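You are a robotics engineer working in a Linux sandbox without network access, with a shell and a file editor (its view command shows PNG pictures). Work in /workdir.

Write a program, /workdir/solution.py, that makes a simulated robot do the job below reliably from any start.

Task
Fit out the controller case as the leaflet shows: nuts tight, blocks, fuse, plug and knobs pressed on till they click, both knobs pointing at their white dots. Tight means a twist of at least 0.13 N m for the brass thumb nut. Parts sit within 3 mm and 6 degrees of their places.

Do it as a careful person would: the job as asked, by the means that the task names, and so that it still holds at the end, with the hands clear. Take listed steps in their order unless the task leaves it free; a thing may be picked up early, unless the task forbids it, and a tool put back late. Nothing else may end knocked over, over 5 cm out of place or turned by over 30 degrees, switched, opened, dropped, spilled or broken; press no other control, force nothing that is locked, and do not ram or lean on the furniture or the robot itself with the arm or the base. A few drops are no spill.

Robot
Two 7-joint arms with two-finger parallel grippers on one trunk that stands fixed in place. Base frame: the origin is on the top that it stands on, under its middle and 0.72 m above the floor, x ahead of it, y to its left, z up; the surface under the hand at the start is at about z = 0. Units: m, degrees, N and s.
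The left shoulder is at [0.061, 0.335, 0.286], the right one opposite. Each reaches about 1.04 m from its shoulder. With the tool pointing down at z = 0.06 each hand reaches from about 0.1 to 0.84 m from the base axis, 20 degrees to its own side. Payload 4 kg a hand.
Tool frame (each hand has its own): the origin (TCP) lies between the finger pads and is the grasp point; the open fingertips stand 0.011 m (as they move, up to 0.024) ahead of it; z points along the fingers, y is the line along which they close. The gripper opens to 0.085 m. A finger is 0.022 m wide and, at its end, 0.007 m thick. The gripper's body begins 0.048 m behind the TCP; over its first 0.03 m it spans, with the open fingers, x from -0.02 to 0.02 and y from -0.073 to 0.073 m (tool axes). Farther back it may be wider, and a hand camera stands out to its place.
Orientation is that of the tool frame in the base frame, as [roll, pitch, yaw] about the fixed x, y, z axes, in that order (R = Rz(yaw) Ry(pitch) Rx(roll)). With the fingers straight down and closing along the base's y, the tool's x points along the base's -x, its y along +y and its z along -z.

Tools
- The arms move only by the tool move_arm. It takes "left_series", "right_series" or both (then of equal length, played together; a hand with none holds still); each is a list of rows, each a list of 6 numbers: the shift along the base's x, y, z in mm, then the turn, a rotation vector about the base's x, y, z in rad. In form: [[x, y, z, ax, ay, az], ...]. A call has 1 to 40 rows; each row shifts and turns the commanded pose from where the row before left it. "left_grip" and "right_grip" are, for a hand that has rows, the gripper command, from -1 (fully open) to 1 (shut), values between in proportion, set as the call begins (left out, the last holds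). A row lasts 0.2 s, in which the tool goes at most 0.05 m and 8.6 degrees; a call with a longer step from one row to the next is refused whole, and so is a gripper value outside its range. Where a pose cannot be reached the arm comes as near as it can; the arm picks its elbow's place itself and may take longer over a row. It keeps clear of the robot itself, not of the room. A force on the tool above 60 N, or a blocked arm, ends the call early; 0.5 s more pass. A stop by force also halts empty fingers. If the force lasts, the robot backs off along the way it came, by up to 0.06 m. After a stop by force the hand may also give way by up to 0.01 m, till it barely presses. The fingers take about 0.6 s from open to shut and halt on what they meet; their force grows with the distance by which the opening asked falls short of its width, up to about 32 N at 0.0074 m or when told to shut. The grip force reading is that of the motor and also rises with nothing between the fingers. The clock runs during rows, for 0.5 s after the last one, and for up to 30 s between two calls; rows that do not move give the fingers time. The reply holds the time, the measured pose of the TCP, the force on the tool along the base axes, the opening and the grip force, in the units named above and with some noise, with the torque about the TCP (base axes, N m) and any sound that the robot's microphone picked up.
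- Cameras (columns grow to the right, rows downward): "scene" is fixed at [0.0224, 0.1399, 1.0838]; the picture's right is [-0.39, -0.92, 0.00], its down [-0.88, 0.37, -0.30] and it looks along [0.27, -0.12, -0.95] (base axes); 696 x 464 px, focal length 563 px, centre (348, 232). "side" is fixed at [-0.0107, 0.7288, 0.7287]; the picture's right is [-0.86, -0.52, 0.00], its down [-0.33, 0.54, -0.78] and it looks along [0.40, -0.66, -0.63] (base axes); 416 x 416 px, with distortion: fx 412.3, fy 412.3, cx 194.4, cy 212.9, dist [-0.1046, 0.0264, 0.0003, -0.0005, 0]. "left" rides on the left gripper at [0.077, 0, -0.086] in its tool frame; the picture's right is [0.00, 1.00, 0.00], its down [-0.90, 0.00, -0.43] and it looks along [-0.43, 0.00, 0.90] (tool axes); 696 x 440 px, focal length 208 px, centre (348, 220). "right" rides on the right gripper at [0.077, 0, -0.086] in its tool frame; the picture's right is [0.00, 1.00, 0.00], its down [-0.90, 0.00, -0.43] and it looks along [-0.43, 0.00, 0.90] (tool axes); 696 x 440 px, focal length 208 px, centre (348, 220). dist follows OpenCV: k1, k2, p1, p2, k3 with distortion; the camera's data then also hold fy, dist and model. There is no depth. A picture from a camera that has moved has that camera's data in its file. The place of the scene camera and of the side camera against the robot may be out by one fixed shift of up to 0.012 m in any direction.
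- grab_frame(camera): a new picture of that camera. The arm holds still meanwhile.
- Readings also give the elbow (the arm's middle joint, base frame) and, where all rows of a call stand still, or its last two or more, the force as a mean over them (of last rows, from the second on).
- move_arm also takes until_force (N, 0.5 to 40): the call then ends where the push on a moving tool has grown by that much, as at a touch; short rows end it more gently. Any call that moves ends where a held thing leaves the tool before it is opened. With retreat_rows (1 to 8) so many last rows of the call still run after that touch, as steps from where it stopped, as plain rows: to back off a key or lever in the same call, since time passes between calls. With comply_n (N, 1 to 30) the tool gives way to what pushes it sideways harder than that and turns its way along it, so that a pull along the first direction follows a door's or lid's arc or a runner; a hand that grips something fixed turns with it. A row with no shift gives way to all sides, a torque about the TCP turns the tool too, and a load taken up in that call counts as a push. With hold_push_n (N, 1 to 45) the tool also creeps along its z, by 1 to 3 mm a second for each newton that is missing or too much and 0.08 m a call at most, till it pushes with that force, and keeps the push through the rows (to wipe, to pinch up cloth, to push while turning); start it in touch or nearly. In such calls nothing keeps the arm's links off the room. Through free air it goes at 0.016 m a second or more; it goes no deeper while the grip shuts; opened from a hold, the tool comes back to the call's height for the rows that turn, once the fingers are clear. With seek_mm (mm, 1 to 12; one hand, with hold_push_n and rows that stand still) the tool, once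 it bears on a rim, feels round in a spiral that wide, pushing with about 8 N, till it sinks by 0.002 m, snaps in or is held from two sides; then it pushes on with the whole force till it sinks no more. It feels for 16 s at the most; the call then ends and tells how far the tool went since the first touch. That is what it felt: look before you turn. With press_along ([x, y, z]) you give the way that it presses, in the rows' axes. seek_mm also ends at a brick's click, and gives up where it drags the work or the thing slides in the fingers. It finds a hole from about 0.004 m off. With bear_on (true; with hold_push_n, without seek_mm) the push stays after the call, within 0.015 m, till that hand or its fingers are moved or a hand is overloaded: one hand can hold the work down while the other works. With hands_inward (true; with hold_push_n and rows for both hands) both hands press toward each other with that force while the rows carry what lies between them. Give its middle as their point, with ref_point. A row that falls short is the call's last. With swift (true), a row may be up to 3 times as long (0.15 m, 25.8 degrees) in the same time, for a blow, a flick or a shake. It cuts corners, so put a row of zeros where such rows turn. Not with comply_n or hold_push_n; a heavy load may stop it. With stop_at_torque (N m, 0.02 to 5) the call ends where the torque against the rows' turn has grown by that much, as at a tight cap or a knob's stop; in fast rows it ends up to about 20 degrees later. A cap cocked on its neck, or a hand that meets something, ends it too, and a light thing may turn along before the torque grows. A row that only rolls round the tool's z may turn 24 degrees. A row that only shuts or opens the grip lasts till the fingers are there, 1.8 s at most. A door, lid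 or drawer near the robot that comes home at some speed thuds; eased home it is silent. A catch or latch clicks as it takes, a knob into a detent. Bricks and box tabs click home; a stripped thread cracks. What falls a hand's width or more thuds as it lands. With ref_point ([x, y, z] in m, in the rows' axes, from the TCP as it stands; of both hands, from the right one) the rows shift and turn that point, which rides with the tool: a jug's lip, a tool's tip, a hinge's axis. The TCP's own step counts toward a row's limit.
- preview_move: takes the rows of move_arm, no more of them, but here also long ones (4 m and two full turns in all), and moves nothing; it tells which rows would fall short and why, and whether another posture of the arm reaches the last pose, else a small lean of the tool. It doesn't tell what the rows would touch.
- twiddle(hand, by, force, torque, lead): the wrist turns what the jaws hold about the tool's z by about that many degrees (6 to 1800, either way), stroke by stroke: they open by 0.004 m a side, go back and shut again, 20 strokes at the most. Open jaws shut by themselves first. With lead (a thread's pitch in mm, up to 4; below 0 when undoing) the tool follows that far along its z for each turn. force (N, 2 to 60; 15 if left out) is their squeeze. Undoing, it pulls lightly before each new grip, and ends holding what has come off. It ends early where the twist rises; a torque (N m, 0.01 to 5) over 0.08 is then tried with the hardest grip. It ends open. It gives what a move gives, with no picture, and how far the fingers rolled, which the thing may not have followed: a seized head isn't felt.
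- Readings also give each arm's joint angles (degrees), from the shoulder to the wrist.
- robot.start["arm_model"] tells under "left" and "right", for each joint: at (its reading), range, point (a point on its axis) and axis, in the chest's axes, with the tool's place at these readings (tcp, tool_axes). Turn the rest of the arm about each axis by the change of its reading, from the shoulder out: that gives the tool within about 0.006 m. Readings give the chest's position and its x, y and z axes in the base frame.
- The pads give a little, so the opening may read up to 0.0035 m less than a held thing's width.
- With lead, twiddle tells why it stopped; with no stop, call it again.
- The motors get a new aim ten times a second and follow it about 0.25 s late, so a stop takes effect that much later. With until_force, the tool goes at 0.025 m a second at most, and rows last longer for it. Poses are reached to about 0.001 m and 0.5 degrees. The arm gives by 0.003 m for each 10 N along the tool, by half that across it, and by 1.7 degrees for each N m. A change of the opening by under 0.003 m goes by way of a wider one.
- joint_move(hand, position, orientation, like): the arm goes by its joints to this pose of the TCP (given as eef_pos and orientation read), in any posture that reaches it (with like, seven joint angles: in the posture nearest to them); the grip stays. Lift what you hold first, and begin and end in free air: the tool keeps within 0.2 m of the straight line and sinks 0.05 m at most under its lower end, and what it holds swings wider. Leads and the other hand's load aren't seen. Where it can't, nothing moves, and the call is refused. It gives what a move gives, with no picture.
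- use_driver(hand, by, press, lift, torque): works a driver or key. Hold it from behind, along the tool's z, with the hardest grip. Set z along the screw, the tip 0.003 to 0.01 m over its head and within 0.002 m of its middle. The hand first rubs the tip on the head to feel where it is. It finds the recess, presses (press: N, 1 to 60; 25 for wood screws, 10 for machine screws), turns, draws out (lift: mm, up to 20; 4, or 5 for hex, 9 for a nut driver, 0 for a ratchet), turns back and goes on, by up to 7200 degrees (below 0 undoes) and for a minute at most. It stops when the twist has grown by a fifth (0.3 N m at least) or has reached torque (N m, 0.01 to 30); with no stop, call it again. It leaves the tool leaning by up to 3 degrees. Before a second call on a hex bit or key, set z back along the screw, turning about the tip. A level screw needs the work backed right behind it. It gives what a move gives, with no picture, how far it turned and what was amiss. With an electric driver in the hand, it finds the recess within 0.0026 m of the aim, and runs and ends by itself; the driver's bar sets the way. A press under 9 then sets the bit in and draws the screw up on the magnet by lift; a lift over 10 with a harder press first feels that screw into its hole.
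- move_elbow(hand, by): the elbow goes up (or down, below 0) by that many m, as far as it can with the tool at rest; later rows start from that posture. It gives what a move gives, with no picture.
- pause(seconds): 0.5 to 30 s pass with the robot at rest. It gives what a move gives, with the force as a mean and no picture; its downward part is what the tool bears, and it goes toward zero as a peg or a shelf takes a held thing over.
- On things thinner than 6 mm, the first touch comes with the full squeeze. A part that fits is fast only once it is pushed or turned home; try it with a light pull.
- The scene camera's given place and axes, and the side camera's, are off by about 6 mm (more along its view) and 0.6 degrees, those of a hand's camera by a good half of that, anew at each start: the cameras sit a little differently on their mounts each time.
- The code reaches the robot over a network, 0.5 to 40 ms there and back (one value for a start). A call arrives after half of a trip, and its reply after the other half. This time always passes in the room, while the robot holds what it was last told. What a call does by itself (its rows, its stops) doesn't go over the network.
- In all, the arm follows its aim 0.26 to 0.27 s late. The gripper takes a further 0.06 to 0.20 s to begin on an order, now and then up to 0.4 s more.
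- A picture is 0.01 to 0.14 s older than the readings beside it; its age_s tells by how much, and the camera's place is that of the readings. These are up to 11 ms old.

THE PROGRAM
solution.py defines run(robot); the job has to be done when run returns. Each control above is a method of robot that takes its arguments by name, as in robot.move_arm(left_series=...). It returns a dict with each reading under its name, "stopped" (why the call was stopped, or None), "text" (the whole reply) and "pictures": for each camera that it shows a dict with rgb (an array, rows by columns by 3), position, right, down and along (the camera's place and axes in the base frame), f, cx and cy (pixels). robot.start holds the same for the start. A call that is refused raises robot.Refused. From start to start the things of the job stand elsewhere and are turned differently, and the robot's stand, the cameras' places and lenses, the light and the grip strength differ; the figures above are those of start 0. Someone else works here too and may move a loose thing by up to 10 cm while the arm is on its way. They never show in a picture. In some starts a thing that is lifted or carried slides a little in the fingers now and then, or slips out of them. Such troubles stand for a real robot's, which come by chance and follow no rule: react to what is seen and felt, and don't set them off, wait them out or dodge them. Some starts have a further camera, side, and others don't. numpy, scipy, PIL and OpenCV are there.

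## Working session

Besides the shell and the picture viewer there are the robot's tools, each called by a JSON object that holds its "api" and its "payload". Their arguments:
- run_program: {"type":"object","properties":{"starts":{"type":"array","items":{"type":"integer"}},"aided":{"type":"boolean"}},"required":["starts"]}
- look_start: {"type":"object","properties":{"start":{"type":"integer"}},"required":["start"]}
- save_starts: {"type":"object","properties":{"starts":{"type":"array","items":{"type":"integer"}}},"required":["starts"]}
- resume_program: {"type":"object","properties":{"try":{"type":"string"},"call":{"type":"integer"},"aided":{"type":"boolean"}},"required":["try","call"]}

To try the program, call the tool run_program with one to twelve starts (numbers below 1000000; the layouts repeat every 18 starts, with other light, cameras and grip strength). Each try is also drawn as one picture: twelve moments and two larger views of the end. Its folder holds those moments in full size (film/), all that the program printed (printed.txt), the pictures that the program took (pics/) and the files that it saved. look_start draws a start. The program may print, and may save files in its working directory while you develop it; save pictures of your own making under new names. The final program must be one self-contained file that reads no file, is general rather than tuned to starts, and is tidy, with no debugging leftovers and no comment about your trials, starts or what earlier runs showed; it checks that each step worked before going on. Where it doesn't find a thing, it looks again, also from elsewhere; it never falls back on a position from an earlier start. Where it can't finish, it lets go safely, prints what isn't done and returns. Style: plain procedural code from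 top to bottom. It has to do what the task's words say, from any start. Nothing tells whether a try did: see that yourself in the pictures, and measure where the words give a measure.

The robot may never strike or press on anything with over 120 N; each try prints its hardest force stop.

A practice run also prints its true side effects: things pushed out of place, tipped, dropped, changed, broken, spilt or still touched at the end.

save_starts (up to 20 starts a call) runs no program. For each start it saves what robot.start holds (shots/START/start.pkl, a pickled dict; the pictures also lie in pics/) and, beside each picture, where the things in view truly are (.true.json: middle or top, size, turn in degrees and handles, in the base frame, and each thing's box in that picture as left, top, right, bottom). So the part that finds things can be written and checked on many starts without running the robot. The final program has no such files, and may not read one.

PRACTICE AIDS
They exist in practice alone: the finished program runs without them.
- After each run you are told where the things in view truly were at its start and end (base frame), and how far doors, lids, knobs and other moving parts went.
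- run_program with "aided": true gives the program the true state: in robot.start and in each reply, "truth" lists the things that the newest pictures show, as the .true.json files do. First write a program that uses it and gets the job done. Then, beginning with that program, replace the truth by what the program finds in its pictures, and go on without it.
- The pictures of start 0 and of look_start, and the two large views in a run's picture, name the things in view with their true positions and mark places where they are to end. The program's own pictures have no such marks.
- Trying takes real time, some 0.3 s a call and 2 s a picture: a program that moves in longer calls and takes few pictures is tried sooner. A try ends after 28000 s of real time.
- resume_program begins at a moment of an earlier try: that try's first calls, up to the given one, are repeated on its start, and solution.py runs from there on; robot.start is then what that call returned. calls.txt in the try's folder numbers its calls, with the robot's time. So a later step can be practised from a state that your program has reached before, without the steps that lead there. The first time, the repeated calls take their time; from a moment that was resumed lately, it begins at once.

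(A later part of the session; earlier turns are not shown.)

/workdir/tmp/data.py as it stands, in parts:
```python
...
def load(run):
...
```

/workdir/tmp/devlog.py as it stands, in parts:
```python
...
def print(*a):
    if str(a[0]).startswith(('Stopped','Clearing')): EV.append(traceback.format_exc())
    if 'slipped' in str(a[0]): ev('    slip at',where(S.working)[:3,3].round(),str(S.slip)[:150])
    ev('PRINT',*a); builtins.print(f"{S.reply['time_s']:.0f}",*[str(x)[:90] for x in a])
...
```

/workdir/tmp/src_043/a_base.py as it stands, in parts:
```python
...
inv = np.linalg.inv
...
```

View /workdir/runs/044_start217/film.png

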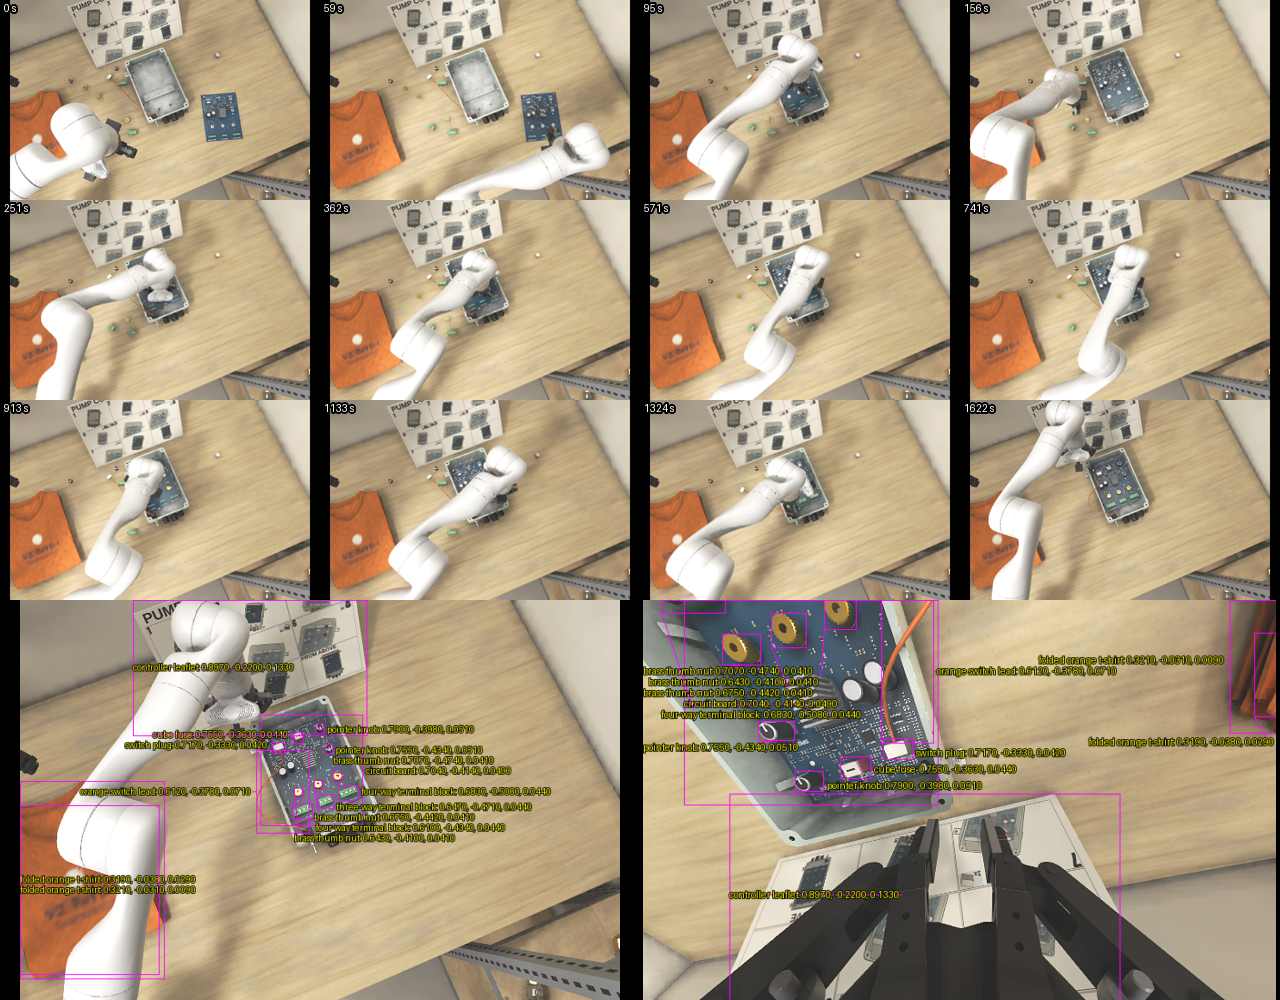

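View /workdir/runs/044_start213/film.png

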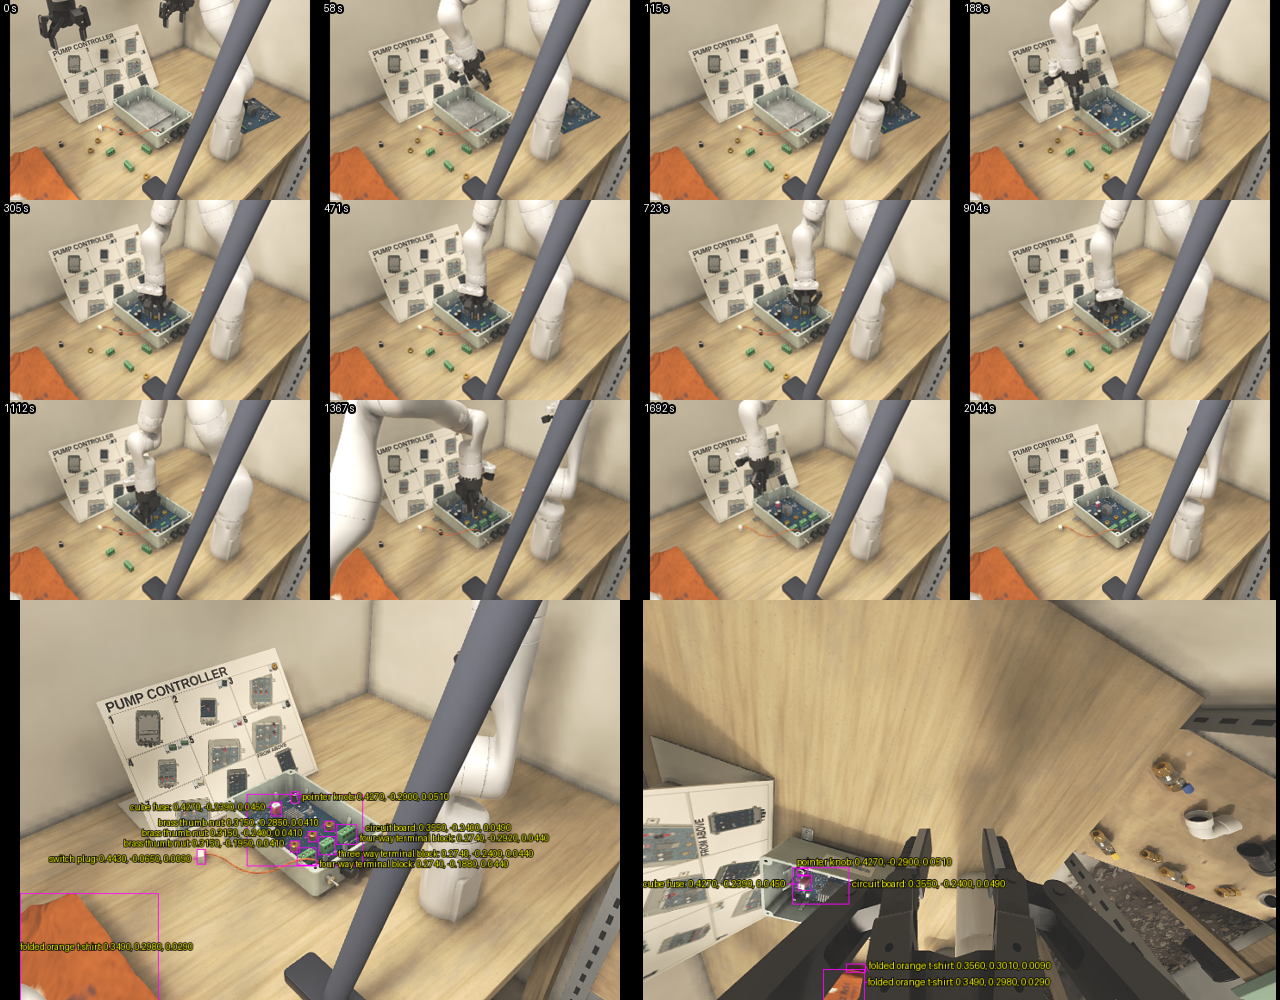

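```bash
cd /workdir && md5sum solution.py runs/043_start200/solution.py runs/044_start217/solution.py; tail -12 runs/044_start217/calls.txt; ls runs/044_start217/pics | tail -4; ls runs/044_start213/pics | tail -6; grep -c slipped runs/04[34]_*/printed.txt
```

```text
7fb520ced11b71e9612b47c974eacad0  solution.py
7fb520ced11b71e9612b47c974eacad0  runs/043_start200/solution.py
7fb520ced11b71e9612b47c974eacad0  runs/044_start217/solution.py
1077 1609.9 s joint_move
1078 1612.3 s move_arm
1079 1613.0 s move_arm
1080 1614.5 s move_arm
1081 1616.2 s move_arm
1082 1617.1 s move_arm
1083 1618.5 s joint_move
1084 1619.5 s pause
1085 1619.5 s grab_frame
1086 1620.7 s joint_move
1087 1621.7 s pause
1088 1621.7 s grab_frame
988_right.json
988_right.png
999_right.json
999_right.png
982_left.json
982_left.png
994_left.json
994_left.png
997_left.json
997_left.png
runs/043_start200/printed.txt:0
runs/043_start201/printed.txt:0
runs/043_start202/printed.txt:2
runs/043_start203/printed.txt:3
runs/043_start204/printed.txt:1
runs/043_start205/printed.txt:0
runs/043_start206/printed.txt:0
runs/043_start207/printed.txt:0
runs/043_start208/printed.txt:2
runs/044_start209/printed.txt:2
runs/044_start210/printed.txt:0
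runs/044_start211/printed.txt:0
runs/044_start212/printed.txt:1
runs/044_start213/printed.txt:1
runs/044_start214/printed.txt:0
runs/044_start215/printed.txt:0
runs/044_start216/printed.txt:1
runs/044_start217/printed.txt:0
```

```bash
cd /workdir && python - <<'EOF'
import json,glob,re,numpy as np,cv2
last=lambda r: sorted(glob.glob(f'runs/{r}/pics/*.json'),key=lambda f:int(re.search(r'/(\d+)_',f[len('runs/'+r):]).group(1)))
fs=[f for f in last('044_start217') if 'true' not in f]; c=json.load(open(fs[-1])); print(fs[-1],{k:c[k] for k in c if k in('position','right','down','along')})
R=np.array([c['right'],c['down'],c['along']]).T; Rt=np.array([[0,1,0],[-.9,0,-.43],[-.43,0,.9]]).T
tool=R@np.linalg.inv(Rt); tcp=np.array(c['position'])-tool@[.077,0,-.086]; print('tcp',tcp.round(3),'tips',(tcp+.024*tool[:,2]).round(3))
ims=[]
for f in [f for f in last('044_start213') if 'true' not in f][-4:]:
    c=json.load(open(f)); im=cv2.imread(f[:-5]+'.png'); p=(np.array([.512,-.217,.007])-c['position'])@np.array([c['right'],c['down'],c['along']]).T
    u=p[:2]/p[2]*208+(348,220); ims.append(cv2.warpAffine(im,np.array([[3,0,3*(60-u[0])],[0,3,3*(60-u[1])]]),(360,360),flags=cv2.INTER_CUBIC))
cv2.imwrite('tmp/knob213.png',np.hstack(ims))
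EOF
```

```text
runs/044_start217/pics/1151_right.json {'position': [0.6577, -0.2973, 0.2309], 'right': [-0.5001, 0.866, 0.0001], 'down': [0.7835, 0.4525, 0.4258], 'along': [0.3686, 0.2129, -0.9049]}
tcp [ 0.724 -0.259  0.144] tips [ 0.724 -0.259  0.12 ]
```

View /workdir/tmp/knob213.png

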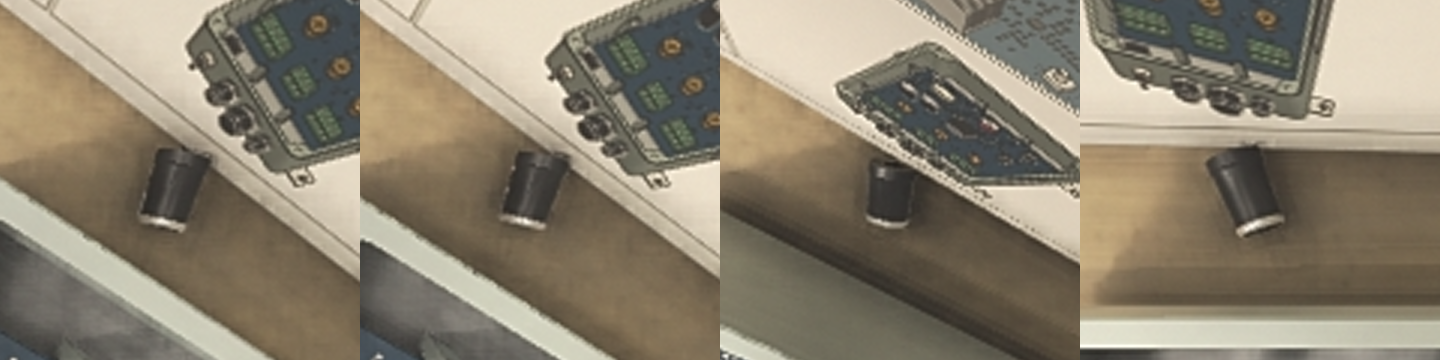

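```bash
cd /workdir && md5sum solution.py && grep -n -i "trial\|debug\|start [0-9]\|earlier run\|open(\|pickle\|truth" solution.py; grep -n "print(" solution.py | cut -c1-130; tail -27 solution.py
```

```text
7fb520ced11b71e9612b47c974eacad0  solution.py
448:        print(f"looking: {trouble}")
1697:            print(f"{kind}: {trouble}")
1719:        print("The case is fitted out.")
1722:        print(f"Stopped because {failure}. Not fitted: {', '.join(steps[len(S.fitted):])}.")
1727:            print(f"Clearing away: {trouble}.")

# ---------------------------------------------------------------- the job

def run(robot):
    vars(S).update(robot=robot, reply=robot.start, clicked=False, working=None, held=None, case=None, leaflet=None,
                   things=[], fitted=[], empty=[], lead=np.zeros((0, 3)), wood={},
                   mount={name: np.eye(4) for name in (None, *SIDE)})
    S.aim = {hand: where(hand) for hand in SIDE}
    S.rest = {hand: joints(hand) for hand in SIDE}
    try:
        survey(BENCH, find_case())
        board = S.case @ shift(*BOARD_SEAT)
        fit("board", board @ shift(*SINK))
        for kind, place in STEPS:
            if kind != "nut" and S.fitted[-1].kind == "nut":
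                check_seat(S.fitted[0], board @ shift(*SINK))
                board = S.fitted[0].T @ inv(shift(*SINK))
            fit(kind, board @ shift(*place))
        print("The case is fitted out.")
    except Exception as failure:
        steps = ["board"] + [kind for kind, _ in STEPS]
        print(f"Stopped because {failure}. Not fitted: {', '.join(steps[len(S.fitted):])}.")
    for step in ([recover] if S.held else []) + [lambda: park("left"), lambda: park("right")]:
        try:
            step()
        except Exception as trouble:
            print(f"Clearing away: {trouble}.")
```

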